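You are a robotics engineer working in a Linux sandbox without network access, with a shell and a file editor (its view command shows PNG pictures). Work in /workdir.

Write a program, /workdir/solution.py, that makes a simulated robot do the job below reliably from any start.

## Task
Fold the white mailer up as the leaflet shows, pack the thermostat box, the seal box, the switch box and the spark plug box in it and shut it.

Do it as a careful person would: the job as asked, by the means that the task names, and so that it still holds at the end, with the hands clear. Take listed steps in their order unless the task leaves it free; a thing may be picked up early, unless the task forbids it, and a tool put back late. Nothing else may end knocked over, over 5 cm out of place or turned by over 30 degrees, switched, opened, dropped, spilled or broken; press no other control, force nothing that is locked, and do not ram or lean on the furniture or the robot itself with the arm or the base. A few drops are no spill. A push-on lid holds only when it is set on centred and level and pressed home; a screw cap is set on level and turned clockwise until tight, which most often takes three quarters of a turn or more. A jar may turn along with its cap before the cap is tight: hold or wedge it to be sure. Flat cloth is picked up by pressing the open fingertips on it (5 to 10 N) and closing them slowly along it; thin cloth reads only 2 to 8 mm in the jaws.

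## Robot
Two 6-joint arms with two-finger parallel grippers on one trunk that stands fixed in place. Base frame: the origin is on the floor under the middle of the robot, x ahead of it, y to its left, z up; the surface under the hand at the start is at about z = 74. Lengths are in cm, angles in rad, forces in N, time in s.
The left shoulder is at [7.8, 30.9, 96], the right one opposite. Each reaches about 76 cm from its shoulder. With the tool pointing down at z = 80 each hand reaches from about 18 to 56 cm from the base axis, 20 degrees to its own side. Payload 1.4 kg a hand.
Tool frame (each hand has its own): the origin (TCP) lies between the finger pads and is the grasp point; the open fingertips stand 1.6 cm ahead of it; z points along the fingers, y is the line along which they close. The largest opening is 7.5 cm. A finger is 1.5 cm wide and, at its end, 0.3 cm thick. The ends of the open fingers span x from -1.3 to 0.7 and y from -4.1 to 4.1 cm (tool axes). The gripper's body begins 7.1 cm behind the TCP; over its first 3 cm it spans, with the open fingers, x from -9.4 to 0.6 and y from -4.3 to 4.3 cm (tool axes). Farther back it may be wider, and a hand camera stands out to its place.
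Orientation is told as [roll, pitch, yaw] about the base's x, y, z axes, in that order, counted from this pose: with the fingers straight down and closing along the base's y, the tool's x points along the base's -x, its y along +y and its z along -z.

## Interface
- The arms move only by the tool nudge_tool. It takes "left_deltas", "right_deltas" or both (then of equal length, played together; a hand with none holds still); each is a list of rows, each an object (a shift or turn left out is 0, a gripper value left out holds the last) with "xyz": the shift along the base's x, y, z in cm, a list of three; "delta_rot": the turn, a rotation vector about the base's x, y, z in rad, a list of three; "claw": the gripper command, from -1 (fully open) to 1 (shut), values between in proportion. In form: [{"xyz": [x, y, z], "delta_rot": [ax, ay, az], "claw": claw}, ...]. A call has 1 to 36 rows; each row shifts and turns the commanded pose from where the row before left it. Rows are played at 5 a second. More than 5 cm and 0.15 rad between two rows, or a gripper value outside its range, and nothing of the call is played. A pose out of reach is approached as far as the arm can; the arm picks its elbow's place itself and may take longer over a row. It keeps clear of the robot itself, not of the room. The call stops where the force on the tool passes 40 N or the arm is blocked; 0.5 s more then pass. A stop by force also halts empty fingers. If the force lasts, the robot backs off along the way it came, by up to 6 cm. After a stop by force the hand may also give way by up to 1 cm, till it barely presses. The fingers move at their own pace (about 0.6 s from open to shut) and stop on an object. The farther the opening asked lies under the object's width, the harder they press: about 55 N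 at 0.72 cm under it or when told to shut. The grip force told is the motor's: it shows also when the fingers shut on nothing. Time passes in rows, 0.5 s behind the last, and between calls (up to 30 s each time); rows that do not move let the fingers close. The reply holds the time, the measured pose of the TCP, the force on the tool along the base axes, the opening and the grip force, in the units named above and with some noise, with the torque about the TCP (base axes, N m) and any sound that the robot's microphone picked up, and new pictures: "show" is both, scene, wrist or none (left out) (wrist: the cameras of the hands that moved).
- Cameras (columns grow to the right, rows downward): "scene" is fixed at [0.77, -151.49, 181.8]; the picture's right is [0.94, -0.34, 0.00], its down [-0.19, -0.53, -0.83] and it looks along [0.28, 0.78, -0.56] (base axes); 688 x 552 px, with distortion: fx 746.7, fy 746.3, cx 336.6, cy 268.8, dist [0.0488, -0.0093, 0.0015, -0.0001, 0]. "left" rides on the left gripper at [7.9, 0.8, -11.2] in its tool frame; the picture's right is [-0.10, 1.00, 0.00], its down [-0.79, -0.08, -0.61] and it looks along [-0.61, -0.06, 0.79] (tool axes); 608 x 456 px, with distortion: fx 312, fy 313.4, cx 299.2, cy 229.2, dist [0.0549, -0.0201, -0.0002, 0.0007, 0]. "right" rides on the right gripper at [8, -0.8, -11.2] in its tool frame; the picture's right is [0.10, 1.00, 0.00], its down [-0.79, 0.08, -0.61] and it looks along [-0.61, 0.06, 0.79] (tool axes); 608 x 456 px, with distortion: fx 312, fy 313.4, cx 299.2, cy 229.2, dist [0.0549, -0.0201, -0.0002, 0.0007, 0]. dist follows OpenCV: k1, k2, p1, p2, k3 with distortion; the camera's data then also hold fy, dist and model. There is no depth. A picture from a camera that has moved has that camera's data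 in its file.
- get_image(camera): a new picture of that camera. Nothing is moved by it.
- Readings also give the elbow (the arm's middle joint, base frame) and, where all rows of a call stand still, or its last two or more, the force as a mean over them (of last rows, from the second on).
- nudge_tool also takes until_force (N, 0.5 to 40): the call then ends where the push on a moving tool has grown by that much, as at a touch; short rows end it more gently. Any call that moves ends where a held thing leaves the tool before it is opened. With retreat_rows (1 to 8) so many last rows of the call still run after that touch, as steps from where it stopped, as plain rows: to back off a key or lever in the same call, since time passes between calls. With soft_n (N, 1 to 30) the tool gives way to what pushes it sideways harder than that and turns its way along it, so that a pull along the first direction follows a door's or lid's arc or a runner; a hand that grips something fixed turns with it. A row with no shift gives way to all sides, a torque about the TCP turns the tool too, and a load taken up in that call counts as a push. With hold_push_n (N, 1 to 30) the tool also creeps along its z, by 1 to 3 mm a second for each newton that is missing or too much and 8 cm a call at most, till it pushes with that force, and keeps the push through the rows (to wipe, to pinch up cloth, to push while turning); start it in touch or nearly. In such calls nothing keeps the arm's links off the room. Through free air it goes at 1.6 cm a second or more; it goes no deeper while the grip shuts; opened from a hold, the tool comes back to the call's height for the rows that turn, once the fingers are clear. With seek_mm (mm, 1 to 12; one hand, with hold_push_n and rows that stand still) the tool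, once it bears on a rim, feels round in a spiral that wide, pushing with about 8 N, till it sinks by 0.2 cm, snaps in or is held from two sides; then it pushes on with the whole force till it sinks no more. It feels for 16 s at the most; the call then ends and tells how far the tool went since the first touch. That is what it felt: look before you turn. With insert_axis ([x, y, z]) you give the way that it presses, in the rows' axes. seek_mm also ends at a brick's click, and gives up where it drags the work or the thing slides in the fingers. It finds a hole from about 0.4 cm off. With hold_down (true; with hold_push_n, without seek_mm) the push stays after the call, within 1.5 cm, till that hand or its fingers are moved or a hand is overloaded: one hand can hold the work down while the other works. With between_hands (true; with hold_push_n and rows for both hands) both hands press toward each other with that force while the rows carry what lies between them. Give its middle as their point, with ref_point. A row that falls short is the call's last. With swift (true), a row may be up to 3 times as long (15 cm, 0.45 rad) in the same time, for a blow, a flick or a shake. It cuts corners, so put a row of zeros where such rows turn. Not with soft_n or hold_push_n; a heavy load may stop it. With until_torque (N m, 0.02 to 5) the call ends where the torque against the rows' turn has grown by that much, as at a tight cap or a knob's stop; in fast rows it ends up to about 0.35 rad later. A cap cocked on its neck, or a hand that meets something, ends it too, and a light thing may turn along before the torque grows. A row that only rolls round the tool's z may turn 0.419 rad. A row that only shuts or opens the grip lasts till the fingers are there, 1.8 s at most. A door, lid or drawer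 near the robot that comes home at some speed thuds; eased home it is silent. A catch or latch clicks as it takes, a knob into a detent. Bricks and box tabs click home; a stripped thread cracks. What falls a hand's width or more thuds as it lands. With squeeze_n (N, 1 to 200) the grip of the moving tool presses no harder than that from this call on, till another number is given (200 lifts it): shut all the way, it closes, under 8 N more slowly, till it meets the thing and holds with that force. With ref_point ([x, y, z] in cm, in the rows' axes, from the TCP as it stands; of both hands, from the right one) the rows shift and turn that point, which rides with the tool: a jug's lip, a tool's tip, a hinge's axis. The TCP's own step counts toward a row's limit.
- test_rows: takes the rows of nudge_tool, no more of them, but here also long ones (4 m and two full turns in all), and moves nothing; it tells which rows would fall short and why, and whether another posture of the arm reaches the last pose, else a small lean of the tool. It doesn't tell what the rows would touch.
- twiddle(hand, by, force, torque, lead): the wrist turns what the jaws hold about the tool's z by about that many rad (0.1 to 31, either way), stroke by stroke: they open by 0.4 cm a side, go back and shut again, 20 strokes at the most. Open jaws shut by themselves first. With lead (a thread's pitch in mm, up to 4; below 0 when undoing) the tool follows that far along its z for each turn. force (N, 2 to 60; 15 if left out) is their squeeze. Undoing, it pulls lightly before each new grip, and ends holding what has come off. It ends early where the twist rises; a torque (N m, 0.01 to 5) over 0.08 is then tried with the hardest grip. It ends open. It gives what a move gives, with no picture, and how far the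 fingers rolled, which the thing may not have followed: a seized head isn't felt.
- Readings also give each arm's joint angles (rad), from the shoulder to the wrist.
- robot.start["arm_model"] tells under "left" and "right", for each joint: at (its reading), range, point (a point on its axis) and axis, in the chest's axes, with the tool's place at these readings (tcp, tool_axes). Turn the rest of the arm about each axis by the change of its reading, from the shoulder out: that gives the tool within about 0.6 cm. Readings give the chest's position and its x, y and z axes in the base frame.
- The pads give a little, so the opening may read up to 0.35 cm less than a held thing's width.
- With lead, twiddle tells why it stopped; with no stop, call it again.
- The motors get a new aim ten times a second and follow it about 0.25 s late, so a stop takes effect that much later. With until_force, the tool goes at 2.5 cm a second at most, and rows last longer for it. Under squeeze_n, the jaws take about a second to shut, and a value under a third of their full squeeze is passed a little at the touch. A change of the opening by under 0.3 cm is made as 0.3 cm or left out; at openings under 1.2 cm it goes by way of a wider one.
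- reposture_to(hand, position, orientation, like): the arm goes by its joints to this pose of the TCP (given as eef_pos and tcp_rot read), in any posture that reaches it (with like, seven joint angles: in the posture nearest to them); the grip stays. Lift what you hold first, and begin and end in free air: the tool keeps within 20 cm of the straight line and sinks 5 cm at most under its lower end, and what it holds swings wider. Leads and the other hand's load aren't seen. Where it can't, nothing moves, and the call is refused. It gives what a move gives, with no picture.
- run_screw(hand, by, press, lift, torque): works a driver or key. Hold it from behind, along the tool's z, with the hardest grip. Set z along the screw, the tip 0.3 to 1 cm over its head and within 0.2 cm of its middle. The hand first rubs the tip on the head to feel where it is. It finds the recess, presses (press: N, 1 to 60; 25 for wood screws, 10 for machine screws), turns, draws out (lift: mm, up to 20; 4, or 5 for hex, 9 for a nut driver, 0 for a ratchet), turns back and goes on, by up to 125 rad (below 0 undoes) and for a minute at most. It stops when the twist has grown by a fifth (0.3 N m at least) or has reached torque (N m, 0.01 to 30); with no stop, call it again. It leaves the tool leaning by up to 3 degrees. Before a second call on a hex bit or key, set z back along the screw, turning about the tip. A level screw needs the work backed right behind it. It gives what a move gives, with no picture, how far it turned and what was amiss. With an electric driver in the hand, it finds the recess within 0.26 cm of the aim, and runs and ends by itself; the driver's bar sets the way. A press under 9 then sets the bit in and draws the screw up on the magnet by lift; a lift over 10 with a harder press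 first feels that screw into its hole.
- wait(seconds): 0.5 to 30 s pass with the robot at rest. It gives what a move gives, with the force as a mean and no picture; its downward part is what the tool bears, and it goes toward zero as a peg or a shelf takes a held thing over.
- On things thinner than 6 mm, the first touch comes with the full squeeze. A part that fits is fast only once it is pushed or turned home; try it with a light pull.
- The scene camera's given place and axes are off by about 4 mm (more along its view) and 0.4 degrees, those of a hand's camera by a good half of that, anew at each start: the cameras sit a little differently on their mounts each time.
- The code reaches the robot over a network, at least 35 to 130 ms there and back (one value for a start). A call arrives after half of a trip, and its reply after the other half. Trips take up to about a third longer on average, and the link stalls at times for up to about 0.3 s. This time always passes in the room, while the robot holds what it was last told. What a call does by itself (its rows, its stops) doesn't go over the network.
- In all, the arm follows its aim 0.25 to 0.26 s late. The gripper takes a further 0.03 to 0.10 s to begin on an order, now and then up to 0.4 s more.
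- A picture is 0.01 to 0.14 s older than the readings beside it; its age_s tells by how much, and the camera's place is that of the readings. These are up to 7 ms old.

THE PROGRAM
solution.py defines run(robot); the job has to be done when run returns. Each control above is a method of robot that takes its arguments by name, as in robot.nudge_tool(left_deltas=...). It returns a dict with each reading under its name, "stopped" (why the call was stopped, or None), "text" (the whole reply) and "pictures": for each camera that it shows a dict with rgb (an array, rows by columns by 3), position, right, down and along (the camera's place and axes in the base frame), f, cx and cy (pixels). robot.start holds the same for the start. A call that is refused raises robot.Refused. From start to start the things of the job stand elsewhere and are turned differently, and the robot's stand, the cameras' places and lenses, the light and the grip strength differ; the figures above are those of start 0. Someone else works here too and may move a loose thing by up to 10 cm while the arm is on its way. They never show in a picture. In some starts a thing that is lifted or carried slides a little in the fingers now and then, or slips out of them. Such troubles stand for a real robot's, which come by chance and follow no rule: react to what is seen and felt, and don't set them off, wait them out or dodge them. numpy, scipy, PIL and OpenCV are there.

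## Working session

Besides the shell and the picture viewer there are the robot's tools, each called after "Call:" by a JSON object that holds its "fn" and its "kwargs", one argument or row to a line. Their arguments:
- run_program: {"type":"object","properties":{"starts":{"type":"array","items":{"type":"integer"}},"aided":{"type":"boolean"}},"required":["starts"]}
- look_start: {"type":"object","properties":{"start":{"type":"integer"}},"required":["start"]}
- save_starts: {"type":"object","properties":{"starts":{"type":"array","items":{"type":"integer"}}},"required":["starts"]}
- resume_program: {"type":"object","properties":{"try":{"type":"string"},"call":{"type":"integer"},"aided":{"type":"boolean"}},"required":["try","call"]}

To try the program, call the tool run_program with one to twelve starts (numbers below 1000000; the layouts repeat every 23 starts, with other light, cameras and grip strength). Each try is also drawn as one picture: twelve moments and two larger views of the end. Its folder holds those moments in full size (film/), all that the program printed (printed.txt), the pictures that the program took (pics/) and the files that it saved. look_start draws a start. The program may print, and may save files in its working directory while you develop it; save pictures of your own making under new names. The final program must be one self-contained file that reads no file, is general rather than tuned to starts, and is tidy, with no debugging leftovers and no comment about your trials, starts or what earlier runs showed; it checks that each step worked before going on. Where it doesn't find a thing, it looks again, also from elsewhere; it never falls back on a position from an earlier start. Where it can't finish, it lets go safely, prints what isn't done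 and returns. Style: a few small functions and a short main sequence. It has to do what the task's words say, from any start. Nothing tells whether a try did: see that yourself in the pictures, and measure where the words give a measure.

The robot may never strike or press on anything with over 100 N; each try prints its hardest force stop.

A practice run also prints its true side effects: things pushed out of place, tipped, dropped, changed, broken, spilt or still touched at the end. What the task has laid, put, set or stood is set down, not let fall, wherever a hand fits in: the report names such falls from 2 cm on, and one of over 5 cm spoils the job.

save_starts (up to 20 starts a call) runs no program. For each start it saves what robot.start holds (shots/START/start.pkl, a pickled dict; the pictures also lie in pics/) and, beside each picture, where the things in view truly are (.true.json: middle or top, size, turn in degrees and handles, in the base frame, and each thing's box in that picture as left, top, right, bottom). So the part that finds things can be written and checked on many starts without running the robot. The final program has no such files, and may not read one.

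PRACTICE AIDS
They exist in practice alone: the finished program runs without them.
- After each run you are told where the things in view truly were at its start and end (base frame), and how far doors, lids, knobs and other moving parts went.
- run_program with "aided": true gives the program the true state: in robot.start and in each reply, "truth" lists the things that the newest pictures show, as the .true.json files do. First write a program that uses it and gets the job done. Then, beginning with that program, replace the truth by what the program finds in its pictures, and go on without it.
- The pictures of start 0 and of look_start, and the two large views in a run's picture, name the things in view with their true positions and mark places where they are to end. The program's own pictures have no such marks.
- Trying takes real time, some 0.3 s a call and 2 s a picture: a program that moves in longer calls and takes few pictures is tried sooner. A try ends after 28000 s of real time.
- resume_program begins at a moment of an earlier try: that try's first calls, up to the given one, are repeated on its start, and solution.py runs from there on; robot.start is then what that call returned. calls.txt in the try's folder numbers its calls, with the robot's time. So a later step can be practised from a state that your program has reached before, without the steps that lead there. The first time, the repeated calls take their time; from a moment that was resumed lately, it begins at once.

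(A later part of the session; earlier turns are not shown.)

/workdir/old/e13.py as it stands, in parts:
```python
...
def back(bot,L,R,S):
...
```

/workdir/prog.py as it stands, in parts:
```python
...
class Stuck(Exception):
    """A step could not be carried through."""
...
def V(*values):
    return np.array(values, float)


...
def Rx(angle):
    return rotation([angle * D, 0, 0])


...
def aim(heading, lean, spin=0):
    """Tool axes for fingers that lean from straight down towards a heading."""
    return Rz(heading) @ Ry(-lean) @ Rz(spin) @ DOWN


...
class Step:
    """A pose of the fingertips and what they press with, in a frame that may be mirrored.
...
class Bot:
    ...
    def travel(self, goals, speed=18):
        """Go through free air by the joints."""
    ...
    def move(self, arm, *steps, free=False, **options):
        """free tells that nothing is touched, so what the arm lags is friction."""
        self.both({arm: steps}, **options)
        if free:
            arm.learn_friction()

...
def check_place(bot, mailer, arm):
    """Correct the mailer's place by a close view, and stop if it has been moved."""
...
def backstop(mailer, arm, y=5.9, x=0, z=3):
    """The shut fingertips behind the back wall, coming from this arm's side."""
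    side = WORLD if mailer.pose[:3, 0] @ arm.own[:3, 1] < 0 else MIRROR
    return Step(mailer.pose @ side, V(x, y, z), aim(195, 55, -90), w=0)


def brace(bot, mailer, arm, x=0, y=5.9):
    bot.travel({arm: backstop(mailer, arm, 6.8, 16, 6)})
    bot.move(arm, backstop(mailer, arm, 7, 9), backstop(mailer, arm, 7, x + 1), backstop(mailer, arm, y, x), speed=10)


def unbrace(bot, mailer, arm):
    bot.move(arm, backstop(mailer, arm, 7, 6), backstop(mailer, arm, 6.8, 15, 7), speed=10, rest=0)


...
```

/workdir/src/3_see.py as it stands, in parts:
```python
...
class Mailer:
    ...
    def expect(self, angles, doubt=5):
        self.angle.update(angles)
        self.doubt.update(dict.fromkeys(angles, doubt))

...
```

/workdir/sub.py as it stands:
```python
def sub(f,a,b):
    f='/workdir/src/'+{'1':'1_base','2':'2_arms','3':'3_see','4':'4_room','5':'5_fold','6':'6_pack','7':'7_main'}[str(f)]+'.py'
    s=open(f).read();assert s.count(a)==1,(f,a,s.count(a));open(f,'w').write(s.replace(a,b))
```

```bash
cd /workdir && cat src/4_room* && cat dev.py | grep -v '^RESUME' | cut -c1-200
```

```text
# ---------------------------------------------------------------- finding things and making room

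HOME = (34, -22, 25), aim(40, 5)
FRONT_VIEW = (31, -23.5, 26), aim(12, 11)
LOOKOUTS = [HOME, FRONT_VIEW, ((42, -28, 24), aim(80, 0) @ Rx(8))]
SIDE_VIEWS = [((28, -36, 23), aim(-5, 0)), ((38, -22, 23), aim(-35, 0))]
CALIBRATION = [((33, -14, 20), aim(30, 0)), ((42, -16, 18), aim(100, 0)), ((40, -25, 14), aim(90, 45)),
               ((38, -14, 12), aim(90, 55, -90)), ((36, -8, 12), aim(0, 30)), ((36, -8, 14), aim(90, 28)),
               ((34, -6, 20), aim(-30, 0))]
WORK_ZONES = [(18, 70, -18, 18), (29, 51, -38, 38), (33, 49, 0, 46)]  # x and y ranges, the lid towards +y
TRAY = V(40.5, 0, -90)


def lookout(arm, pose=HOME):
    return Step(arm.own, *pose, w=0)


def go_home(bot, *arms):
    bot.travel({arm: lookout(arm) for arm in arms or bot.arms})


def rise(bot, arms, height):
    """Take the load off and lift the fingertips straight up to a height."""
    starts = {arm: here(arm) for arm in arms}
    for arm in arms:
        arm.bias = np.zeros(6)
    bot.both({arm: [step, lifted(step, max(0, TABLE + height - step.T[2, 3]))]
              for arm, step in starts.items()}, speed=11, rest=0)


def look(bot, mailer, *flaps):
    """See where the mailer is, and how these flaps stand; from elsewhere too, if need be."""
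    for pose in [FRONT_VIEW if mailer.angle['back'] > 35 else HOME] + LOOKOUTS:
        views = scan(bot, bot.arms, [pose])
        if mailer.see(views, flaps):
            return views
        mailer.touched(30)
    raise Stuck('the mailer is not to be seen')


def check_place(bot, mailer, arm):
    """Correct the mailer's place by a close view, and stop if it has been moved."""
    before, view = mailer.pose, bot.view(arm)
    mailer.touched(0.1)
    lost = not mailer.update(view) and mailer.missing(view) and not bot.retrying
    if lost or np.any(V(*gap(before, mailer.pose)) > (3, 12 * D)):
        raise Stuck('the mailer is not where it was')


def approach(bot, mailer, arm, hover):
    """Go to the pose that hover gives, and again if the mailer is then seen a little elsewhere."""
    for _ in range(3):
        step = hover()
        bot.travel({arm: step})
        check_place(bot, mailer, arm)
        if gap(step.T, hover().T)[0] < 1.5:
            return


def survey(bot, mailer):
    """See the flat blank from many poses, which calibrates the arms."""
    look(bot, mailer)
    for arm in bot.arms:
        for pose in CALIBRATION:
            bot.travel({arm: lookout(arm, pose)})
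            mailer.update(bot.view(arm))
        go_home(bot, arm)


def scan(bot, arms, poses):
    views = []
    for pose in poses:
        bot.travel({arm: lookout(arm, pose) for arm in arms})
        views += [bot.view(arm) for arm in arms]
    return views


def find(bot, boxes):
    """Find these boxes on the table; returns the views that it took."""
    views = scan(bot, bot.arms, SIDE_VIEWS)
    if not all([box.find(views) for box in boxes]):
        views += scan(bot, bot.arms, LOOKOUTS)
        for box in boxes:
            if not box.find(views):
                raise Stuck(f'the {box.name} is not to be seen')
    return views


def nearest_arm(bot, box):
    return bot.left if box.place[1] > 0 else bot.right


def box_grip(place, R, z=0.8, back=0, **options):
    return Step(planar(*place), V(0, 0, z) - back * R[:, 2] * (1, 1, 0), R, **options)


def reaches(arm, mailer, place, R):
    """Whether the arm gets to a box here, with its camera clear of the trunk and of a standing lid."""
    x, y, _ = tf(box_grip(place, R).T, [9, 0, -13.5])
    return (x > 19.5 and (abs(y) > 18 or mailer.angle['back'] < 35)
            and all(arm.solve(box_grip(place, R, *where).T, 0.02) is not None for where in ((0.8, 0), (9.5, 0), (9, 7))))


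def grasps(arm, mailer, box, leans, period):
    """Tool axes, in the box's frame, with which the arm can take it."""
    headings = sorted(range(0, 360, period), key=lambda heading: abs(wrap(box.place[2] + heading - arm.bearing(box.place))))
    holds = [aim(heading, lean) for lean in leans for heading in headings]
    return [R for R in holds if reaches(arm, mailer, box.place, R)]


def pick(bot, arm, box, R):
    """Take a box with these tool axes in its frame, and lift it a little."""
    hover, width = box_grip(box.place, R, 9, 7, w=OPEN), box.size @ np.abs(R[:, 1])
    bot.travel({arm: hover})
    if not box.find([bot.view(arm)], 0.42) or np.any(V(*gap(hover.T, box_grip(box.place, R, 9, 7).T)) > (2.5, 0.3)):
        return False
    bot.move(arm, box_grip(box.place, R, 5, 1, w=width + 2.6), box_grip(box.place, R), speed=7, free=True)
    bot.grip(arm, 0, squeeze=10)
    if abs(arm.opening - width) > 0.8:
        raise Stuck(f'the {box.name} is not in the fingers')
    arm.taken_at = box_grip(box.place, R)
    rise(bot, [arm], 5)
    return True


def release(bot, arm, by=1.1):
    arm.taken_at = None
    bot.grip(arm, min(OPEN, arm.opening + by))


def set_down(bot, arm, grip):
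    bot.travel({arm: lifted(grip, 4.2)}, speed=14)
    bot.move(arm, lifted(grip, -0.05), speed=5)
    release(bot, arm, 2.6)
    rise(bot, [arm], 9)


def work_place(mailer):
    """The flat blank is worked on with the lid to that side which is nearer."""
    side = np.sign(np.cos(mailer.place[2] * D))
    return V(39.5, 3 * side, mailer.place[2] + wrap(90 - 90 * side - mailer.place[2]))


def on_the_way(mailer, point, margin):
    """Whether the blank passes within margin of a point as it is slid to its place."""
    for share in np.linspace(0, 1, 12):
        place = mailer.place + share * (work_place(mailer) - mailer.place)
        x, y, _ = tf(inv(planar(*place)), [*point[:2], TABLE])
        if any(cv2.pointPolygonTest(np.float32(outline), (x, y), True) > -margin
               for *_, outline in PANELS.values()):
            return True
    return False


def depth_in_work_zone(mailer, point, margin):
    x, y = point[0], point[1] * np.sign(work_place(mailer)[1])
    return max(0, *(min(x - x0, x1 - x, y - y0, y1 - y) + margin for x0, x1, y0, y1 in WORK_ZONES))


def clear_radius(views, point):
    """How far round a point the table is seen to be bare."""
    radii = np.arange(0, 12.0, 0.5)
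    rings = np.array([[[point[0] + r * np.cos(t), point[1] + r * np.sin(t), TABLE]
                       for t in np.arange(48) * np.pi / 24] for r in radii])
    bare = np.any([view.sample(view.stuff, rings) < 0.5 for view in views], 0)
    return radii[np.argmax(np.r_[bare.mean(1)[:-1] < 0.97, True])]


def park(bot, mailer, box, views, dislike):
    """Set a box down on a bare spot that is little disliked, turned so that it can be packed."""
    arm, spots = nearest_arm(bot, box), []
    for x in range(37, 64, 2):
        for y in range(-47, -14, 2):
            p = tf(arm.own, [x, y, 0])
            room = clear_radius(views, p) - box.radius
            if room > 1.2:
                spots.append((dislike(p) - min(room, 3) + x / 4, V(p[0], p[1], arm.bearing(p))))
    holds = grasps(arm, mailer, box, (25, 40, 10, -5), 90 if box.size[0] < 6.5 else 180)
    for _, spot in sorted(spots, key=lambda spot: spot[0]):
        for R, turn in itertools.product(holds, (0, 180, 25, -25, 155, -155)):
            if (reaches(arm, mailer, spot + V(0, 0, turn), R)
                    and reaches(arm, mailer, spot, aim(wrap(2 * turn) / 2, box.lean))):
                if not pick(bot, arm, box, R):
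                    return False
                box.place = spot + V(0, 0, turn)
                set_down(bot, arm, box_grip(box.place, R))
                return True
    raise Stuck(f'there is no room for the {box.name}')


def make_room(bot, mailer, boxes, sliding):
    """Park the boxes that are in the way of the sliding blank, or else, once, of the folding hands."""
    def dislike(box, p, margin):
        depth = depth_in_work_zone(mailer, p, box.radius + margin - 2)
        return 100 * on_the_way(mailer, p, box.radius + margin) + min(45, 8 * (depth > 0) + 5 * depth)

    borne = dict.fromkeys(boxes, 50 * sliding)
    for _ in range(8):
        views = find(bot, boxes)
        box = next((box for box in boxes if dislike(box, box.place, 1) > borne[box]), None)
        if box is None:
            return
        if park(bot, mailer, box, views, lambda p: dislike(box, p, 2)):
            borne[box] = 50
    raise Stuck('the boxes are in the way')


def drag(bot, mailer, place):
    """Slide the flat blank under the shut fingertips of both hands."""
    start, end = planar(*mailer.place), planar(*place)
    across = between(start, end, 0.5)[1, :3]
    spots = {arm: way * min(12.5, 9.3 / max(-way[1], 0.01)) + V(0, 0, THICK)
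             for arm, way in zip(bot.arms, (across, -across))}

    def at(arm, share, z=0, press=0, pull=0):
        p, ahead = (tf(between(start, end, s), spots[arm]) for s in (share, share + 0.01))
        lean = np.clip((np.linalg.norm((p - arm.points[0])[:2]) - 36) * 1.3, 5, 42)
        push = pull * (ahead - p) / np.linalg.norm(ahead - p) - V(0, 0, press)
        return Step(WORLD, p + V(0, 0, z), aim(arm.bearing(p), lean, -arm.bearing(p)), push, w=0)

    bot.travel({arm: at(arm, 0, 7) for arm in spots})
    mailer.see([bot.view(arm) for arm in spots])
    if np.linalg.norm(start[:2, 3] - mailer.place[:2]) < 2:
        bot.both({arm: [at(arm, 0, 1), at(arm, 0), at(arm, 0, 0, 12)] for arm in spots}, speed=7, rest=0)
        for shares in (np.linspace(0, 0.9, 10), [1], [1]):
            bot.firmly({arm: [at(arm, share, 0, 12, 6) for share in shares] for arm in spots}, most=6, speed=7)
        rise(bot, bot.arms, 8)
        mailer.touched(3, place)


def position(bot, mailer, boxes):
    """Bring the blank to where both hands reach all of its flaps, with the boxes out of their way."""
    make_room(bot, mailer, boxes, sliding=True)
    for _ in range(7):
        look(bot, mailer)
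        change = work_place(mailer) - mailer.place
        if np.all(np.abs(change) < (1.5, 2, 7)):
            return make_room(bot, mailer, boxes, sliding=False)
        drag(bot, mailer, mailer.place + change * min(1.05, 55 / (abs(change[2]) + 1)))
    raise Stuck('the blank does not slide to its place')


# ======== development wrapper
import sys, pickle, base64, zlib, time as _time, traceback
np.set_printoptions(precision=2, suppress=True, linewidth=200)
STOP = ''
DEV = {}
SHORT = {'front wall':'F','back wall':'B','lid':'Lid','tuck flap':'T','front ear':'fe','back ear':'be','outer wall':'o','wall top':'t','inner wall':'i','lid wing':'w'}
MINE = {'front':'F','back':'B','lid':'Lid','tuck':'T','front ear':'fe','back ear':'be','outer':'o','top':'t','inner':'i','wing':'w'}
def log(*a):
    with open('log.txt', 'a') as f: print(*a, file=f)
def where():
    f = sys._getframe(); o = []
    while f:
        if f.f_code.co_filename == where.__code__.co_filename and f.f_lineno < log.__code__.co_firstlineno and f.f_code.co_name not in ('send','move','both','play','run','attempt','firmly','view','see
            o.append('%s:%d' % (f.f_code.co_name, f.f_lineno))
        f = f.f_back
    return '>'.join(o[::-1])
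class Counted:
    def __init__(s, robot):
        s.r = robot; s.n = 0; s.Refused = robot.Refused; s.start = robot.start; s.T = {}; s.shown = {}; s.clock = 0; s.note(robot.start)
    def note(s, r):
        t = r.get('truth') or []; s.fresh = set()
        for x in (t['things'] if isinstance(t, dict) else t):
            n = x['name']
            if 'now' in x and n.startswith('white'):
                n = n[13:]; pre = ''
                if n.startswith(('left', 'right')): pre = n[0].upper(); n = n.split(' ', 1)[1]
                s.T[pre + SHORT[n]] = x['now']; s.fresh.add(pre + SHORT[n])
            elif 'centre' in x and 'yaw' in x:
                k = 'M' if n == 'white mailer' else n.split()[0][:6]
                s.T[k] = V(*x['centre'][:2], x['yaw'], x['centre'][2] - 74, x['tilt']); s.fresh.add(k)
    def changes(s):
        o = []
        for k, v in s.T.items():
            old = s.shown.get(k)
            if np.ndim(v):
                if old is None or np.any(np.abs(v - old) > (.25, .25, 1.5, .25, 1.5)): o.append('%s(%.1f %.1f %.0f z%.1f t%.0f)' % (k, *v)); s.shown[k] = v
            elif abs(v - (old or 0)) >= 3: o.append('%s=%.0f' % (k, v)); s.shown[k] = v
        return ' '.join(o)
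    def __getattr__(s, k):
        def f(*a, **kw):
            s.n += 1; r = getattr(s.r, k)(*a, **kw); s.note(r); s.clock = r.get('clock', s.clock)
            extra = [t for t in r.get('text', '').split('\n') if t and k != 'get_image' and not t.startswith(('left_', 'right_', 'chest', 'clock', 'left joints', 'right joints', 'stops so far'))]
            o = ''
            if 'bot' in DEV and k == 'nudge_tool':
                B = DEV['mailer'].pose
                for arm in DEV['bot'].arms:
                    if arm.name + '_deltas' in kw:
                        q = np.array(r[arm.name + '_joint angles'])[JOINTS]; p = tf(inv(B), arm.tip(q)[:3, 3]); g = tf(inv(B), arm.tip(arm.goal)[:3, 3])
                        o += ' %s(%.1f %.1f %.1f)e(%.1f %.1f %.1f)F(%.0f %.0f %.0f)o%.2f' % (arm.name[0].upper(), *p, *(p - g), *(B[:3, :3].T @ r[arm.name + '_ft_force']), r[arm.name + '_opening'])
            if k != 'get_image': log('%d t%.0f %s%s |' % (s.n, s.clock, where(), o), s.changes(), '>>' + str(extra) if extra else '')
            return r
        return f
_view = Bot.view
def view(self, arm):
    picture = self.robot.get_image(camera=arm.name)['pictures'][arm.name]
    v = View(arm, picture); v.n = self.robot.n; M = DEV['mailer']
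    with open('views.pkl', 'ab') as f:
        pickle.dump(dict(n=v.n, arm=arm.name, q=arm.q, backlash=arm.backlash, where=where(), T=dict(self.robot.T), fresh=self.robot.fresh, cam={k: x for k, x in picture.items() if k != 'rgb'},
                         mailer={k: x for k, x in M.__dict__.items() if k != 'arms'}), f)
    return v
Bot.view = view
def true_angle(M, name):
    T = DEV['bot'].robot.T
    if name[0] in '+-': return T.get('RL'[int((name[0] == '+') != (M.mirror[0, 0] > 0))] + MINE[name[1:]])
    return T.get(MINE[name])
_fit, _update, _find, _judge = Mailer.fit, Mailer.update, Box.find, Mailer.judge
def fit(self, *a):
    r = _fit(self, *a); DEV.setdefault('shares', []).append('%.2f' % r[0]); return r
def update(self, v):
    t0 = _time.process_time(); DEV['shares'] = []; ok = _update(self, v); T = DEV['bot'].robot.T
    e = self.place - T['M'][:3] if 'M' in T else self.place.copy(); e[2] = wrap(e[2])
    bad = ' '.join('%s %.0f/%.0f' % (n, self.angle[n], true_angle(self, n)) for n in FLAPS if true_angle(self, n) is not None and abs(self.angle[n] - true_angle(self, n)) > 4)
    log('%d   see %s %s %s %s err(%.2f %.2f %.1f) sd %.2f cpu %.1f' % (v.n, v.arm.name[0], where(), '/'.join(DEV['shares']), 'ok' if ok else 'NO', *e, np.sqrt(self.cov[48, 48] + self.cov[49, 49]), _ti
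    return ok
def find_box(self, views, *a):
    t0 = _time.process_time(); ok = _find(self, views, *a); t = DEV['bot'].robot.T.get(self.name.split()[0][:6])
    e = self.place - t[:3] if t is not None else self.place.copy(); e[2] = (e[2] + self.period / 2) % self.period - self.period / 2
    log('%d   box %s %s %s err(%.2f %.2f %.0f) cpu %.1f' % (views[-1].n, self.name[:6], where(), 'ok' if ok else 'NO', *e, _time.process_time() - t0))
    return ok
def judge(self, views, flap):
    a = self.angle[flap]; r = _judge(self, views, flap)
    if r: log('  JUDGE', flap, round(a), '->', self.angle[flap], 'true', true_angle(self, flap))
    return r
Mailer.fit, Mailer.update, Box.find, Mailer.judge = fit, update, find_box, judge
_stuck = Stuck.__init__
def stuck(self, *a): log('STUCK', where(), *a); _stuck(self, *a)
Stuck.__init__ = stuck
_run, _job, _attempt, _Bot, _Mailer = run, job, attempt, Bot.__init__, Mailer.__init__
class Done(Exception): pass
class Noted:
    def __init__(s, step, f): s.step, s.f = step, f
    def __call__(s, *a): return s.f(*a)
    def __eq__(s, o): return s.step is o
def bot_init(self, robot): _Bot(self, robot); DEV['bot'] = self
def mailer_init(self, arms): _Mailer(self, arms); DEV['mailer'] = self
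Bot.__init__, Mailer.__init__ = bot_init, mailer_init
def job(bot, boxes):
    steps = _job(bot, boxes); DEV['steps'] = list(steps); DEV['boxes'] = steps[1][2]; ck = DEV.get('ck')
    if ck:
        for arm, d in zip(bot.arms, ck['arms']): arm.__dict__.update(d)
        DEV['mailer'].__dict__.update(ck['mailer']); bot.reply = ck['reply']; bot.robot.T.update(ck['T'])
        for box, p in zip(DEV['boxes'], ck['boxes']): box.place = p
        steps = steps[[s[0] for s in steps].index(ck['name']):]
    return steps
def attempt(bot, mailer, boxes, step, *arguments):
    k, name = next((k, s[0]) for k, s in enumerate(DEV['steps']) if s[1] is step and all(a is b for a, b in zip(s[2:], arguments)) and not DEV.get(k))
    DEV[k] = True
    slim = lambda r: {k: v for k, v in r.items() if k not in ('truth', 'text', 'pictures')}
    start = dict(slim(bot.robot.start), text='', pictures={n: {k: v for k, v in p.items() if k != 'rgb'} for n, p in bot.robot.start['pictures'].items()})
    pickle.dump(dict(name=name, n=bot.robot.n, start=start, reply=slim(bot.reply), arms=[a.__dict__ for a in bot.arms], T=bot.robot.T,
                     mailer={k: v for k, v in mailer.__dict__.items() if k != 'arms'}, boxes=[b.place for b in DEV['boxes']]), open('ck%02d.pkl' % k, 'wb'))
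    if STOP and STOP in name: raise Done()
    log('## %d %s (call %d)' % (k, name, bot.robot.n))
    def noted(*a):
        r = step(*a)
        if r is not None and not r: log('NOT OK', name)
        return r
    noted.step = step
    _attempt(bot, mailer, boxes, Noted(step, noted), *arguments)
def run(robot):
    robot = Counted(robot)
    if RESUME:
        ck = DEV['ck'] = min(pickle.loads(zlib.decompress(base64.b64decode(RESUME))), key=lambda c: sum(np.abs(np.array(c['reply'][k]) - robot.start[k]).sum() for k in ('left_joint angles', 'right_joi
    try:
        _run(robot); log('END')
    except Done: log('STOPPED')
    except Exception: log('CRASH', traceback.format_exc()); print(traceback.format_exc())
```

```bash
cd /workdir && cat src/1_base* && cat S LS SH
```

```text
"""Fold the white mailer, pack the four boxes in it and shut it.

The hand cameras follow the mailer's outline, which also tells the errors of both arms.
Each wall is folded well past upright, since the card springs back, while the other hand
holds the work. Lengths are in cm, forces in N, and angles in degrees except at the joints.
"""
import itertools
import re
from contextlib import suppress

import cv2
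import numpy as np
from scipy.linalg import block_diag
from scipy.spatial.transform import Rotation

D = np.pi / 180
TABLE = 74.0


class Stuck(Exception):
    """A step could not be carried through."""


# ---------------------------------------------------------------- geometry

def V(*values):
    return np.array(values, float)


def rotation(vector):
    return cv2.Rodrigues(np.asarray(vector, float))[0]


def rotvec(R):
    return Rotation.from_matrix(R).as_rotvec()


def Rx(angle):
    return rotation([angle * D, 0, 0])


def Ry(angle):
    return rotation([0, angle * D, 0])


def Rz(angle):
    return rotation([0, 0, angle * D])


def frame(p=(0, 0, 0), R=np.eye(3)):
    T = np.eye(4)
    T[:3, :3], T[:3, 3] = R, p
    return T


def inv(T):
    return frame(-T[:3, :3].T @ T[:3, 3], T[:3, :3].T)


def tf(T, points):
    return np.asarray(points, float) @ T[:3, :3].T + T[:3, 3]


def planar(x, y, yaw):
    return frame([x, y, TABLE], Rz(yaw))


def about(p, R):
    """The turn R about the point p."""
    return frame(p, R) @ frame(-V(*p))


def between(A, B, share):
    turn = rotation(share * rotvec(B[:3, :3] @ A[:3, :3].T))
    return frame(A[:3, 3] * (1 - share) + B[:3, 3] * share, turn @ A[:3, :3])


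def gap(A, B):
    """Distance and angle (rad) between two poses."""
    return np.linalg.norm(A[:3, 3] - B[:3, 3]), np.linalg.norm(rotvec(B[:3, :3] @ A[:3, :3].T))


def polar(angle, radius):
    return V(radius * np.cos(angle * D), 0, radius * np.sin(angle * D))


def wrap(angle):
    return (angle + 180) % 360 - 180


def handedness(T):
    return np.sign(np.linalg.det(T))


WORLD = np.eye(4)
FLOOR = planar(0, 0, 0)
MIRROR = np.diag([-1., 1, 1, 1])
DOWN = np.diag([-1., 1, -1])


def aim(heading, lean, spin=0):
    """Tool axes for fingers that lean from straight down towards a heading."""
    return Rz(heading) @ Ry(-lean) @ Rz(spin) @ DOWN


# ---------------------------------------------------------------- the mailer's shape

def symmetric(half):
    return half + [(-x, y) for x, y in half[::-1]]


def blank():
    """Panels of the flat blank: parent, a point of the crease, heading from it, outline.

    The origin is the middle of the bottom and y points to the lid. Of the paired panels,
    those on the +x side begin with '+'.
    """
    panels = {
        'bottom': (None, (0, 0), 0, symmetric([(8.83, -5.15), (8.83, 5.15)])),
        'front': ('bottom', (0, -5.15), -90, symmetric([(8.49, -10.85), (8.49, -5.15)])),
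        'back': ('bottom', (0, 5.15), 90, symmetric([(8.49, 5.15), (8.49, 10.95)])),
        'lid': ('back', (0, 10.95), 90, symmetric([(7.72, 10.95), (7.72, 20.91)])),
        'tuck': ('lid', (0, 20.91), 90, symmetric(
            [(7.35, 20.91), (7.35, 23.8), (7.04, 24.95), (6.2, 25.8), (5.03, 26.1)]))}
    ear = [(8.49, 5.4), (12.9, 5.4), (13.3, 5.85), (13.3, 9.13), (10.85, 10.55), (8.49, 10.72)]
    wing = [(7.72, 11.2), (8.9, 11.42), (10, 12.03), (11.1, 13.1), (12.7, 15.42), (12.7, 18.5),
            (7.72, 20.15)]
    for side, sign in (('+', 1), ('-', -1)):
        for name, parent, outline in (
                ('front ear', 'front', [(x, -y) for x, y in ear]),
                ('back ear', 'back', ear),
                ('outer', 'bottom', [(8.83, -5.24), (14.64, -5.24), (14.64, 5.24), (8.83, 5.24)]),
                ('top', side + 'outer', [(14.64, -4.8), (15.32, -4.8), (15.32, 4.8), (14.64, 4.8)]),
                ('inner', side + 'top', [(15.32, -4.8), (20.95, -4.55), (20.95, 4.55), (15.32, 4.8)]),
                ('wing', 'lid', wing)):
            outline = [(sign * x, y) for x, y in outline]
            panels[side + name] = (parent, (outline[0][0], 0), 90 - 90 * sign, outline)
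    return panels


PANELS = blank()
FLAPS = list(PANELS)[1:]
THICK = 0.3
HINGES = {name: frame([*p, THICK / 2], Rz(heading)) for name, (_, p, heading, _) in PANELS.items()}


def folded(angles):
    """For each panel, where its points in the flat blank go at these crease angles."""
    places = {'bottom': WORLD}
    for name in FLAPS:
        fold = HINGES[name] @ frame(R=Ry(-angles.get(name, 0))) @ inv(HINGES[name])
        places[name] = places[PANELS[name][0]] @ fold
    return places


def crease(name, places):
    """Frame on a crease: x runs out along the unfolded flap, z the way it folds."""
    return places[PANELS[name][0]] @ HINGES[name]


def carried_by(name):
    """A flap and all panels that turn with it."""
    return [name] + [n for child in FLAPS if PANELS[child][0] == name for n in carried_by(child)]


#!/bin/bash
# ./S run : summary of each start
for d in runs/$1_start*; do echo "== $d $(grep -o '^[0-9]* t[0-9]*' $d/log.txt | tail -1) peels $(grep -c 'peel:[0-9]*>wait' $d/log.txt) drags $(grep -c 'drag:[0-9]*>approach:[0-9]*>travel' $d/log.txt)"; grep -E '^(##|STUCK|NOT OK|  JUDGE|CRASH|END|STOPPED)|see . .* NO err|>>' $d/log.txt | grep -v "heard: click'\]$" | awk '/^##/{h=$0;next}{if(h)print h;h="";print}' | sed -E 's/ [LR]\([^|]*\|//; s/ cpu [0-9.]+//' | cut -c1-${W:-200} | head -${N:-14}; done
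#!/bin/bash
# compact log without boxes
W=400 ./L "$@" | sed -E 's/ (thermo|seal|switch|spark)\([^)]*\)//g; s/>>\[.stopped in (row [0-9]+)[^:]*: (.{24}).*/>>\1 \2/; s/:[0-9]+>/>/g' | cut -c1-${C:-150}
#!/bin/bash
# ./SH run start : the closing
W=400 ./L $1 $2 '## 14' | grep 'follow\|JUDGE\|NOT\|STUCK\|shut:[0-9]* L' | sed -E 's/ (thermo|seal|switch)\([^)]*\)//g; s/ spark\([^)]* t[01]\)//; s/ R\([^|]*\|?/ /; s/>>.*row ([0-9]+).*/>>r\1/; s/shut:[0-9]+>follow:[0-9]+//; s/ z0.1 t0//; s/ +/ /g' | cut -c1-130 | tail -${T:-100}
```

```bash
cd /workdir && C=170 ./LS 063 12 '## 4' | head -48; for d in runs/06[13]_start*; do echo $d $(grep -n 'fold_side' $d/log.txt | grep -o ' B=[0-9]*' | tr -d '\n'); done
```

```text
## 4 fold the first side (call 201)
202 take_front>approach>travel L(-4.4 -5.6 23.1)e(-0.4 -0.4 0.0)F(-3 4 -2)o4.00
203   see l take_front>approach>check_place:835 0.86 ok err(1.02 -1.48 -3.3) sd 0.18 -back ear -26/-22
204 take_front:1178 L(-4.4 -5.6 8.1)e(-0.4 -0.3 -0.0)F(0 -1 1)o4.00
205 take_front:1179 L(-4.4 -5.8 3.3)e(-0.4 -0.5 0.2)F(0 -1 2)o4.00
206 take_front>grip L(-4.2 -5.7 3.2)e(-0.2 -0.4 0.1)F(-0 -0 2)o0.25 | M(39.6 4.6 6 z0.2 t0) F=90 
207 take_front:1185 L(-4.8 0.4 3.7)e(0.4 -0.2 0.3)F(-2 2 0)o0.25 | M(40.3 1.4 -86 z0.4 t2) F=87 
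208 take_front:1186 L(-4.9 0.7 3.1)e(0.2 0.1 -0.0)F(-2 0 18)o0.25 | M(40.1 1.5 -87 z0.2 t0) 
209   see r check_place:835 0.91 ok err(0.50 -1.67 -2.4) sd 0.18 
210 fold_ears>fold_in>approach>travel R(18.7 -9.5 3.0)e(0.1 0.1 -0.3)F(-2 0 2)o0.00
211   see r fold_ears>fold_in>approach>check_place:835 0.79 ok err(0.29 -1.62 -2.5) sd 0.19 
212 fold_ears>fold_in:1242 R(11.8 -7.4 3.2)e(-0.0 0.1 -0.1)F(1 -2 2)o0.00
213 fold_ears>fold_in>sweep R(12.1 -5.8 3.2)e(-0.0 0.2 0.0)F(-1 -3 0)o0.00 | Rfe=-2 
214 fold_ears>fold_in>sweep R(11.9 -4.3 3.3)e(-0.2 -0.2 0.1)F(-1 -5 1)o0.00 | Rfe=18 
215 fold_ears>fold_in>sweep R(11.2 -3.3 3.1)e(-0.1 -0.6 -0.1)F(2 -4 2)o0.00 | Rfe=41 
216 fold_ears>fold_in>sweep R(10.2 -1.6 3.3)e(-0.1 0.2 0.1)F(2 -3 2)o0.00 | Rfe=73 
217 fold_ears>fold_in>sweep R(8.3 -1.3 3.2)e(-0.0 0.1 0.0)F(3 -2 2)o0.00 | Rfe=101 
218 fold_ears>fold_in>sweep R(6.5 -1.7 3.4)e(-0.1 0.2 0.2)F(0 4 -2)o0.00 | Rfe=130 
219 fold_ears>fold_in>sweep R(5.4 -3.1 3.3)e(-0.1 -0.1 0.1)F(1 3 -3)o0.00 | Rfe=154 
220 fold_ears>fold_in>sweep>wait
221 fold_ears>fold_in:1244 R(17.5 -0.4 3.1)e(0.0 0.2 -0.1)F(-2 -3 2)o0.00 | Rfe=88 
222 fold_ears>fold_in>approach>travel R(17.7 11.8 2.4)e(0.0 0.2 0.2)F(-0 -4 1)o0.00
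223   see r fold_ears>fold_in>approach>check_place:835 0.48/0.39 ok err(0.40 -1.56 -2.1) sd 0.20 
224 fold_ears>fold_in:1242 R(12.4 9.0 2.5)e(1.0 0.6 -0.2)F(4 4 -2)o0.00
225 fold_ears>fold_in>sweep R(12.6 7.6 2.9)e(0.7 0.4 -0.0)F(1 4 -2)o0.00 | Rbe=-11 
226 fold_ears>fold_in>sweep R(12.2 5.0 3.1)e(-0.1 -0.4 -0.1)F(1 4 -1)o0.00 | B=89 Rbe=18 
227 fold_ears>fold_in>sweep R(11.6 3.3 3.4)e(0.1 -0.1 -0.2)F(3 3 -3)o0.00 | M(40.2 1.5 -86 z0.3 t2) B=92 F=92 Rbe=39 
228 fold_ears>fold_in>sweep R(10.1 2.0 3.5)e(0.0 -0.3 -0.2)F(1 3 -3)o0.00 | Rbe=72 
229 fold_ears>fold_in>sweep R(8.0 2.0 3.8)e(-0.2 -0.0 0.1)F(2 -1 4)o0.00 | M(40.2 1.5 -86 z0.2 t0) B=82 Rbe=106 
230 fold_ears>fold_in>sweep R(6.3 2.3 3.5)e(-0.0 -0.3 -0.1)F(2 -3 2)o0.00 | B=77 Rbe=127 
231 fold_ears>fold_in>sweep R(5.4 3.3 3.4)e(-0.0 -0.2 -0.1)F(3 -2 1)o0.00 | B=74 Rbe=144 
232 fold_ears>fold_in>sweep>wait
233 fold_ears>fold_in:1244 R(17.6 1.5 4.2)e(0.1 0.3 0.3)F(-1 3 -3)o0.00 | Rbe=82 Rfe=83 
234 fold_ears>travel R(24.0 -0.0 6.9)e(-0.0 -0.0 -0.1)F(-3 -3 0)o4.00
235   see r fold_ears:1261 0.71 ok err(0.31 -1.61 -3.0) sd 0.17 -back ear -25/-21
236 fold_ears:1263 R(12.1 0.2 3.5)e(0.1 0.2 -0.0)F(-1 -1 -3)o4.00 | Rfe=88 
237 brace>travel R(15.9 7.5 5.7)e(-0.1 0.7 -0.3)F(-2 -7 1)o0.00
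238 brace:1226 R(7.7 6.0 2.1)e(1.7 0.8 -0.9)F(7 7 -1)o0.00 | M(40.2 1.5 -86 z0.4 t2) B=81 
239 unbrace:1230 R(15.0 7.0 7.0)e(-0.0 0.2 -0.0)F(-1 -9 1)o0.00 | M(40.2 1.5 -86 z0.2 t0) 
240 roll>approach>travel R(25.9 -1.0 7.0)e(0.0 0.0 -0.1)F(2 3 -1)o0.00
241   see r roll>approach>check_place:835 0.90 ok err(0.25 -1.59 -2.6) sd 0.16 -back ear -25/-21
242 roll:1282 L(-4.7 -4.5 4.0)e(-0.2 0.2 -0.4)F(-1 -2 -1)o0.25 | M(40.3 2.0 -86 z1.0 t5) 
243 roll:1283 R(19.4 -0.9 0.9)e(-0.0 0.1 -0.1)F(3 2 -3)o0.00 | M(40.2 2.3 -86 z1.0 t4) 
244 roll:1284 L(-4.8 -5.2 3.0)e(-0.6 -0.2 -0.1)F(-3 -0 23)o0.25 R(19.3 -1.1 2.5)e(-0.1 -0.1 -0.1)F(3 3 -3)o0.00 | M(39.8 2.1 -85 z0.2 t0) Ro=12 Rt=6 Ri=6 
245 roll:1285 R(9.9 -0.8 7.8)e(-0.6 -0.2 0.5)F(1 3 -0)o3.35 | Rbe=89 Ro=89 
246 roll:1287 R(7.9 -1.1 5.6)e(-0.4 -0.3 0.3)F(3 -5 8)o3.37 | Rt=72 Ri=31 
247 roll:1289 R(6.6 -0.9 1.6)e(-0.8 0.1 0.3)F(3 -3 1)o3.37 | Rt=76 Ri=78 
248 roll:1291 R(8.0 -0.7 1.5)e(-0.4 0.3 0.3)F(-4 2 -1)o0.92 | Rt=68 Ri=112 
runs/061_start2 B=92 B=81 B=78 B=88
runs/061_start4 B=82 B=87 B=94 B=90 B=82 B=78 B=91
runs/061_start5 B=90 B=100 B=91 B=88 B=79 B=93 B=90
runs/061_start7 B=96 B=92 B=86 B=83
runs/061_start8 B=92 B=100 B=93 B=88 B=79 B=93 B=88
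runs/061_start9 B=91 B=88 B=78 B=93 B=89
runs/063_start10 B=90 B=80 B=93 B=87
runs/063_start11 B=88 B=77 B=93 B=90
runs/063_start12 B=89 B=92 B=82 B=77 B=74 B=81 B=87 B=75 B=72 B=87 B=81 B=71
runs/063_start2 B=97 B=94 B=90 B=82 B=77 B=92 B=84 B=88
runs/063_start4 B=95 B=92 B=84 B=78 B=93 B=85 B=88
runs/063_start7 B=93 B=97 B=94 B=89 B=81 B=78 B=93 B=85 B=88
```

```bash
cd /workdir && C=170 ./LS 063 12 '## 4' | sed -n 49,120p | grep -v 'seat>wait\|seat>grip' | cut -c1-150
```

```text
249 roll>grip R(7.8 -0.9 1.5)e(-0.4 0.3 0.3)F(-4 2 -1)o0.86
251 seat:1299 R(7.7 -1.0 2.7)e(-0.7 -0.0 -0.1)F(-1 -0 -3)o1.48 | Rt=65 
254 seat:1302 R(7.8 -1.4 2.3)e(-0.7 -0.4 0.1)F(-2 -4 20)o0.86
255 seat:1303 R(8.0 -1.0 2.6)e(-0.5 -0.0 0.8)F(0 -4 12)o0.86
257 seat:1299 R(7.9 -1.0 2.8)e(-0.6 -0.0 -0.0)F(-1 1 -3)o1.49
260 seat:1302 R(8.0 -1.9 0.7)e(-0.5 -0.9 -1.5)F(-4 2 11)o0.95 | Rt=75 Ri=105 
261 seat:1303 R(8.0 -1.4 1.0)e(-0.5 -0.4 -0.8)F(-0 -1 1)o0.94
263 seat:1299 R(8.2 -0.8 2.9)e(-0.2 0.2 0.1)F(0 -1 -2)o1.53 | Rt=71 
266 seat:1302 R(8.2 -1.8 1.9)e(-0.3 -0.8 -0.4)F(-3 -1 27)o0.86
267 seat:1303 R(8.1 -0.7 2.9)e(-0.3 0.3 1.1)F(1 -5 13)o0.88
269 seat:1299 R(8.1 -0.6 3.1)e(-0.4 0.4 0.3)F(-1 -1 -3)o1.49
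272 seat:1302 R(8.0 -1.8 0.7)e(-0.4 -0.8 -1.5)F(-5 1 10)o0.95 | M(39.9 1.8 -86 z0.1 t0) Ri=106 
273 seat:1303 R(8.1 -1.2 1.0)e(-0.4 -0.2 -0.8)F(-0 -0 -0)o0.94
275 seat:1299 R(8.2 -0.7 3.0)e(-0.3 0.3 0.2)F(1 -0 -2)o1.53
278 seat:1302 R(8.3 -1.9 1.9)e(-0.2 -0.9 -0.3)F(-1 -1 28)o0.86
279 seat:1303 R(8.2 -0.8 3.0)e(-0.3 0.2 1.2)F(1 -5 15)o0.86
281 seat:1299 R(8.2 -0.7 3.2)e(-0.3 0.3 0.4)F(-1 -1 -3)o1.49
284 seat:1302 R(8.3 -1.8 2.0)e(-0.2 -0.8 -0.2)F(-2 -3 26)o0.86
285 seat:1303 R(8.2 -0.8 3.0)e(-0.3 0.2 1.2)F(1 -5 15)o0.86
286 leave_wall:1213 R(8.1 -0.8 2.9)e(-0.3 0.2 1.2)F(2 -5 14)o0.86
287 leave_wall>grip R(8.1 -0.8 3.1)e(-0.3 0.3 1.4)F(-1 -1 0)o2.57 | Rt=65 Ri=100 
288 leave_wall:1215 R(13.3 -4.5 13.4)e(-0.2 0.5 0.4)F(-3 2 0)o2.57 | Rt=42 Ri=67 
289 leave_front:1192 L(-4.3 -5.1 3.0)e(0.0 -0.2 -0.1)F(-3 -2 6)o0.25
290 leave_front>grip L(-4.4 -5.1 2.9)e(0.0 -0.2 -0.2)F(-0 -1 1)o3.04 | F=87 
291 leave_front:1194 L(-13.9 -6.7 15.4)e(0.1 0.4 0.3)F(0 -0 -1)o3.04 | Rbe=82 Ro=52 
293   see l look:825 0.71 ok err(0.39 -1.46 -3.5) sd 0.19 tuck 21/14 +back ear 89/82 +outer 65/52 +top 76/42 +inner 96/67
294   see r look:825 0.86 ok err(0.49 -1.57 -3.6) sd 0.15 +back ear 89/82 +top 77/42 +inner 96/67
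NOT OK fold the first side
295 take_front>approach>travel L(-3.8 -5.5 23.1)e(0.2 -0.0 0.0)F(-3 -3 -2)o4.00
296   see l take_front>approach>check_place:835 0.82 ok err(0.48 -1.81 -3.7) sd 0.18 tuck 25/14 +back ear 89/82 +top 76/42 +inner 97/67
297 take_front:1178 L(-3.9 -5.6 8.1)e(0.1 -0.2 0.0)F(-1 1 1)o4.00
298 take_front:1179 L(-3.7 -5.5 3.2)e(0.3 -0.1 0.1)F(-0 1 1)o4.00
299 take_front>grip L(-3.6 -5.4 3.1)e(0.4 0.0 0.0)F(0 0 3)o0.25 | M(39.5 1.6 -86 z0.2 t0) 
300 take_front:1185 L(-3.9 -4.9 3.5)e(0.2 0.0 0.1)F(-1 -4 -0)o0.25 | M(39.7 1.8 -87 z0.4 t2) 
301 take_front:1186 L(-4.1 -4.9 3.0)e(0.0 0.0 -0.1)F(-3 -4 17)o0.25 | M(39.8 1.8 -87 z0.2 t0) F=90 
302   see r check_place:835 0.81 ok err(0.32 -1.57 -3.5) sd 0.20 tuck 18/14 +back ear 89/82 +top 76/42 +inner 97/66 -back ear -26/-21
303 fold_ears>travel R(24.1 0.1 6.8)e(0.1 0.1 -0.2)F(-0 0 2)o4.10
304   see r fold_ears:1261 0.08/0.76 ok err(-15.98 -10.28 -6.6) sd 0.32 tuck 18/14 +back ear 89/82 +top 76/42 +inner 97/66 -back ear -16/-21
305 fold_ears:1263 R(12.2 0.4 3.3)e(0.2 0.4 -0.2)F(-2 -4 1)o4.10
306 brace>travel R(16.1 7.0 5.9)e(0.1 0.2 -0.1)F(-2 -4 1)o0.00
307 brace:1226 R(6.0 5.2 3.0)e(0.0 -0.0 -0.0)F(1 3 -2)o0.00
308 unbrace:1230 R(15.0 7.3 6.8)e(0.0 0.5 -0.2)F(-0 -0 -1)o0.00
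309 roll>approach>travel R(23.2 2.4 6.9)e(-2.7 3.4 -0.2)F(2 3 -2)o0.00 |  >>["right hand out of reach, approached as far as the arm can: row 5 (row 5:
STUCK roll>approach>travel>stopped_row:436 the arm fell short
310 back_off>let_go:1489 L(-13.1 10.8 2.9)e(0.0 -0.0 -0.0)F(-3 -5 18)o0.25
311 back_off>let_go>release>grip L(-14.4 10.0 0.3)e(-1.3 -0.8 -2.7)F(0 -1 5)o2.23 | F=87 
312 back_off>let_go:1499 L(-23.4 8.6 16.0)e(-2.8 -1.9 -3.2)F(-0 -1 -0)o2.25
313 back_off>let_go:1489 R(23.3 2.0 7.5)e(0.1 -0.4 0.6)F(1 2 -1)o0.00
314 back_off>let_go:1499 R(30.1 2.3 12.4)e(0.2 -0.1 0.1)F(-3 -2 -0)o0.00
318   see l look:825 0.19/0.86 ok err(0.42 -1.33 -2.5) sd 0.18 tuck 19/14 +back ear 90/82 +top 70/42 +inner 96/66
319   see r look:825 0.86 ok err(0.38 -1.37 -2.7) sd 0.15 +back ear 90/82 +top 71/42 +inner 96/66
320 take_front>approach>travel L(-3.8 -4.8 23.2)e(0.2 0.4 0.1)F(-2 -3 -1)o4.00
321   see l take_front>approach>check_place:835 0.80 ok err(0.22 -1.48 -2.6) sd 0.17 back 77/82 tuck 20/14 +back ear 90/82 +top 68/42 +inner 96/66
322 take_front:1178 L(-4.0 -5.1 7.9)e(-0.0 0.1 -0.2)F(-0 1 1)o4.00
```

```bash
cd /workdir && cat > e1.py <<'EOF'
from sub import sub
sub(6, "-22, 154)", "-22, 170)")
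sub(6, "return mailer.angle['+wing'] > 72", "return mailer.angle['+wing'] > 92 - 6 * bot.retrying")
sub(7, "(4.5, 4.5, 1, 2.9)", "(4.3, 4.3, 1, 2.9)")
sub(7, "(2.9, 2, 0.7, 2.9)", "(2.9, 2.1, 0.7, 2.9)")
sub(6, """        raise Stuck('the fingers do not get round the top of the lid')
""", """        raise Stuck('the fingers do not get round the top of the lid')
    arm.bias = np.zeros(6)
""")
sub(5, """    bot.travel({arm: backstop(mailer, arm, 6.8, 16, 6)})
    bot.move(arm, backstop(mailer, arm, 7, 9), backstop(mailer, arm, 7, x + 1), backstop(mailer, arm, y, x), speed=10)
""", """    bot.travel({arm: backstop(mailer, arm, 6.8, 16, 6)})
    bot.move(arm, backstop(mailer, arm, 8.3, 11), backstop(mailer, arm, 8.3, x + 1), backstop(mailer, arm, y, x), speed=10)
""")
sub(5, """def fold_in(bot, mailer, arm, flap,""", """def stand_back(bot, mailer, arm):
    \"\"\"Push the back wall upright again after its ear has bent it back.\"\"\"
    for y in (5.1, 4.6, 4.1):
        brace(bot, mailer, arm, 6, y)
        unbrace(bot, mailer, arm)
        bot.travel({arm: Step(mailer.pose, V(25.8, -1, 7), Rx(12) @ aim(180, 58, -90))})
        mailer.expect({'back': 88}, 8)
        mailer.expect({'lid': 0}, 1.5)
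        check_place(bot, mailer, arm)
        if mailer.angle['back'] > 85:
            return


def fold_in(bot, mailer, arm, flap,""")
sub(5, """        brace(bot, mailer, arm, 6, 5.2)
        unbrace(bot, mailer, arm)
""", """        stand_back(bot, mailer, arm)
""")
EOF
python3 e1.py && ./build && EVERY=4 timeout 550 python3 mock.py 0,4 2>&1 | tail -12 | cut -c1-200; T=22 ./SH 063 10; T=30 ./SH 063 2
```

```text
   not ok fold the right wing
   not ok shut the lid
start 0 time 719 calls 330 pics 113 place [ 40.5   0.  -90. ]
   park switch box -> [ 53.  -47.  -19.9] 
   park seal box -> [37.  47.  28.8] 
   park thermostat box -> [47.  43.  17.6] 
   park spark plug box -> [ 57.  -37.  172.2] 
   [fold_side:1334, stand_back:1240, brace:1229] {l +wing: (0.1, f3+1)}
   not ok fold the left wing
   not ok fold the right wing
   not ok shut the lid
start 4 time 762 calls 350 pics 123 place [ 40.5   0.  -90. ]
 JUDGE lid 91 -> 50 true 50.5
NOT OK shut the lid
602 shut:1465 L(0.1 -4.0 14.1)e(0.1 0.1 -0.1)F(-0 -1 2)o4.99
603 L(-0.2 -2.5 11.8)e(-0.2 0.1 0.2)F(-0 0 3)o4.99 
604 L(0.0 -2.6 11.7)e(0.0 -0.0 0.1)F(-0 -1 1)o4.99 M(38.2 1.1 -92) 
605 L(0.1 -2.5 10.6)e(0.1 -0.5 -0.3)F(0 -1 3)o4.99 T=90 
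606 L(0.2 -2.3 10.6)e(0.2 -0.3 -0.3)F(0 -2 2)o5.02 T=95 
607 L(-0.2 -1.8 9.9)e(-0.2 -0.0 0.1)F(0 -1 3)o5.02 Lid=54 T=108 
608 L(-0.1 -1.7 9.8)e(-0.1 0.0 0.0)F(2 -4 0)o5.02 
609 L(-0.2 -1.8 9.6)e(-0.2 0.3 0.5)F(0 -2 2)o5.02 T=112 
610 L(-0.1 -1.9 9.1)e(-0.1 0.2 0.0)F(-0 0 4)o4.99 Lid=59 
611 L(-0.0 -2.4 8.1)e(-0.0 -0.3 -0.2)F(0 -0 3)o4.52 Lid=63 T=108 
612 L(-0.0 -2.4 8.2)e(-0.0 -0.2 -0.1)F(-3 3 0)o4.52 
613 L(0.1 -2.5 7.4)e(0.1 0.1 -0.1)F(3 -4 2)o4.15 Lid=72 T=105 
614 L(-0.0 -2.8 7.4)e(-0.0 -0.1 -0.1)F(2 -5 2)o4.15 
615 L(-0.0 -2.7 7.3)e(-0.0 0.3 0.1)F(2 -3 2)o3.51 T=116 
616 L(-0.1 -2.7 7.3)e(-0.1 0.3 0.1)F(2 -4 2)o3.51 
617 L(0.2 -3.2 7.0)e(0.2 0.5 -0.0)F(1 -2 2)o5.25 Lid=77 T=101 
618 L(0.0 -3.5 7.0)e(0.0 0.3 -0.0)F(2 -1 2)o5.25 
619 L(0.1 -3.5 6.2)e(0.1 0.8 0.4)F(3 -2 4)o5.25 Lid=87 T=92 
620 L(-0.0 -3.8 6.1)e(-0.0 0.5 0.3)F(-0 2 5)o5.25 
621 shut:1475 L(0.0 -4.2 14.7)e(0.0 0.1 0.0)F(1 0 -3)o5.22 | Lid=91 T=88 
531 L(-0.0 3.9 15.0)e(-0.0 0.1 0.6)F(1 4 7)o4.35 T=119 
532 L(-0.1 3.8 14.6)e(-0.1 0.0 0.2)F(2 -1 7)o4.35 
533 L(-0.2 2.6 12.6)e(-0.2 -0.4 -1.6)F(-3 3 3)o4.07 T=132 
534 L(0.2 3.1 12.9)e(0.2 0.1 -1.4)F(-4 5 -1)o4.12 Lid=1 
535 L(0.4 0.7 13.4)e(0.4 -1.1 -0.4)F(-2 5 0)o3.84 M(40.8 -0.1 -93) Lid=6 T=128 
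536 L(0.4 1.1 13.7)e(0.4 -0.7 -0.2)F(3 -4 -1)o3.84 
537 L(-0.0 0.2 12.9)e(-0.0 -0.0 0.1)F(-2 4 2)o3.84 Lid=10 T=131 
538 L(-0.0 0.2 12.8)e(-0.0 -0.1 -0.0)F(1 -0 3)o3.84 
539 L(-0.3 -0.3 12.1)e(-0.3 0.7 0.6)F(-1 4 3)o3.92 Lid=13 T=136 
540 L(-0.3 -0.4 11.9)e(-0.3 0.6 0.4)F(2 1 4)o3.92 
541 L(-0.3 -1.2 10.7)e(-0.3 0.5 0.4)F(-0 3 2)o4.19 M(39.7 -0.1 -96) T=133 
542 L(-0.4 -1.4 10.6)e(-0.4 0.3 0.4)F(-2 3 4)o4.19 Lid=16 
543 L(-0.3 -1.4 9.8)e(-0.3 0.6 0.7)F(-1 3 3)o4.19 Lid=20 T=130 
544 L(-0.3 -1.7 9.6)e(-0.3 0.4 0.4)F(-0 3 6)o4.20 
545 L(-0.1 -1.8 8.2)e(-0.1 0.4 -0.1)F(-0 3 6)o4.84 M(39.2 0.0 -96) T=98 
546 L(0.2 -2.0 8.3)e(0.2 0.2 -0.0)F(-1 1 1)o4.83 M(38.8 0.1 -96) T=92 
547 L(0.2 -2.2 8.1)e(0.2 0.4 0.6)F(2 -4 7)o4.82 
548 L(0.2 -2.2 8.1)e(0.2 0.5 0.6)F(1 -4 9)o4.82 
549 L(0.2 -2.1 8.1)e(0.2 0.9 1.0)F(2 -6 12)o4.82 Lid=17 
550 L(0.1 -2.2 8.0)e(0.1 0.9 0.9)F(1 -3 16)o4.82 
551 L(-0.6 -2.2 8.5)e(-0.6 1.6 1.5)F(4 -3 14)o5.21 Lid=10 T=96 
552 L(-0.6 -2.3 8.4)e(-0.6 1.4 1.4)F(3 -1 19)o5.22 
553 L(-0.5 -1.2 8.3)e(-0.5 3.1 2.5)F(3 -2 21)o5.22 M(38.9 0.1 -96 z0.9 t8) spark(41.1 -1.9 -95 z4.5 t8) Lid=18 
554 L(-0.6 -1.3 8.3)e(-0.6 3.0 2.5)F(3 -2 21)o5.22 
555 shut:1475 L(0.3 -4.4 14.3)e(0.3 -0.1 -0.3)F(-0 -0 -3)o5.19 | M(36.4 0.7 -94) Lid=6 T=67 
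STUCK shut:1480>look:828 the mailer is not to be seen
STUCK shut:1463>brace:1225>travel a pose is out of reach
STUCK shut:1463>brace:1225>travel a pose is out of reach
STUCK shut:1463>brace:1225>travel a pose is out of reach
STUCK a pose is out of reach
```

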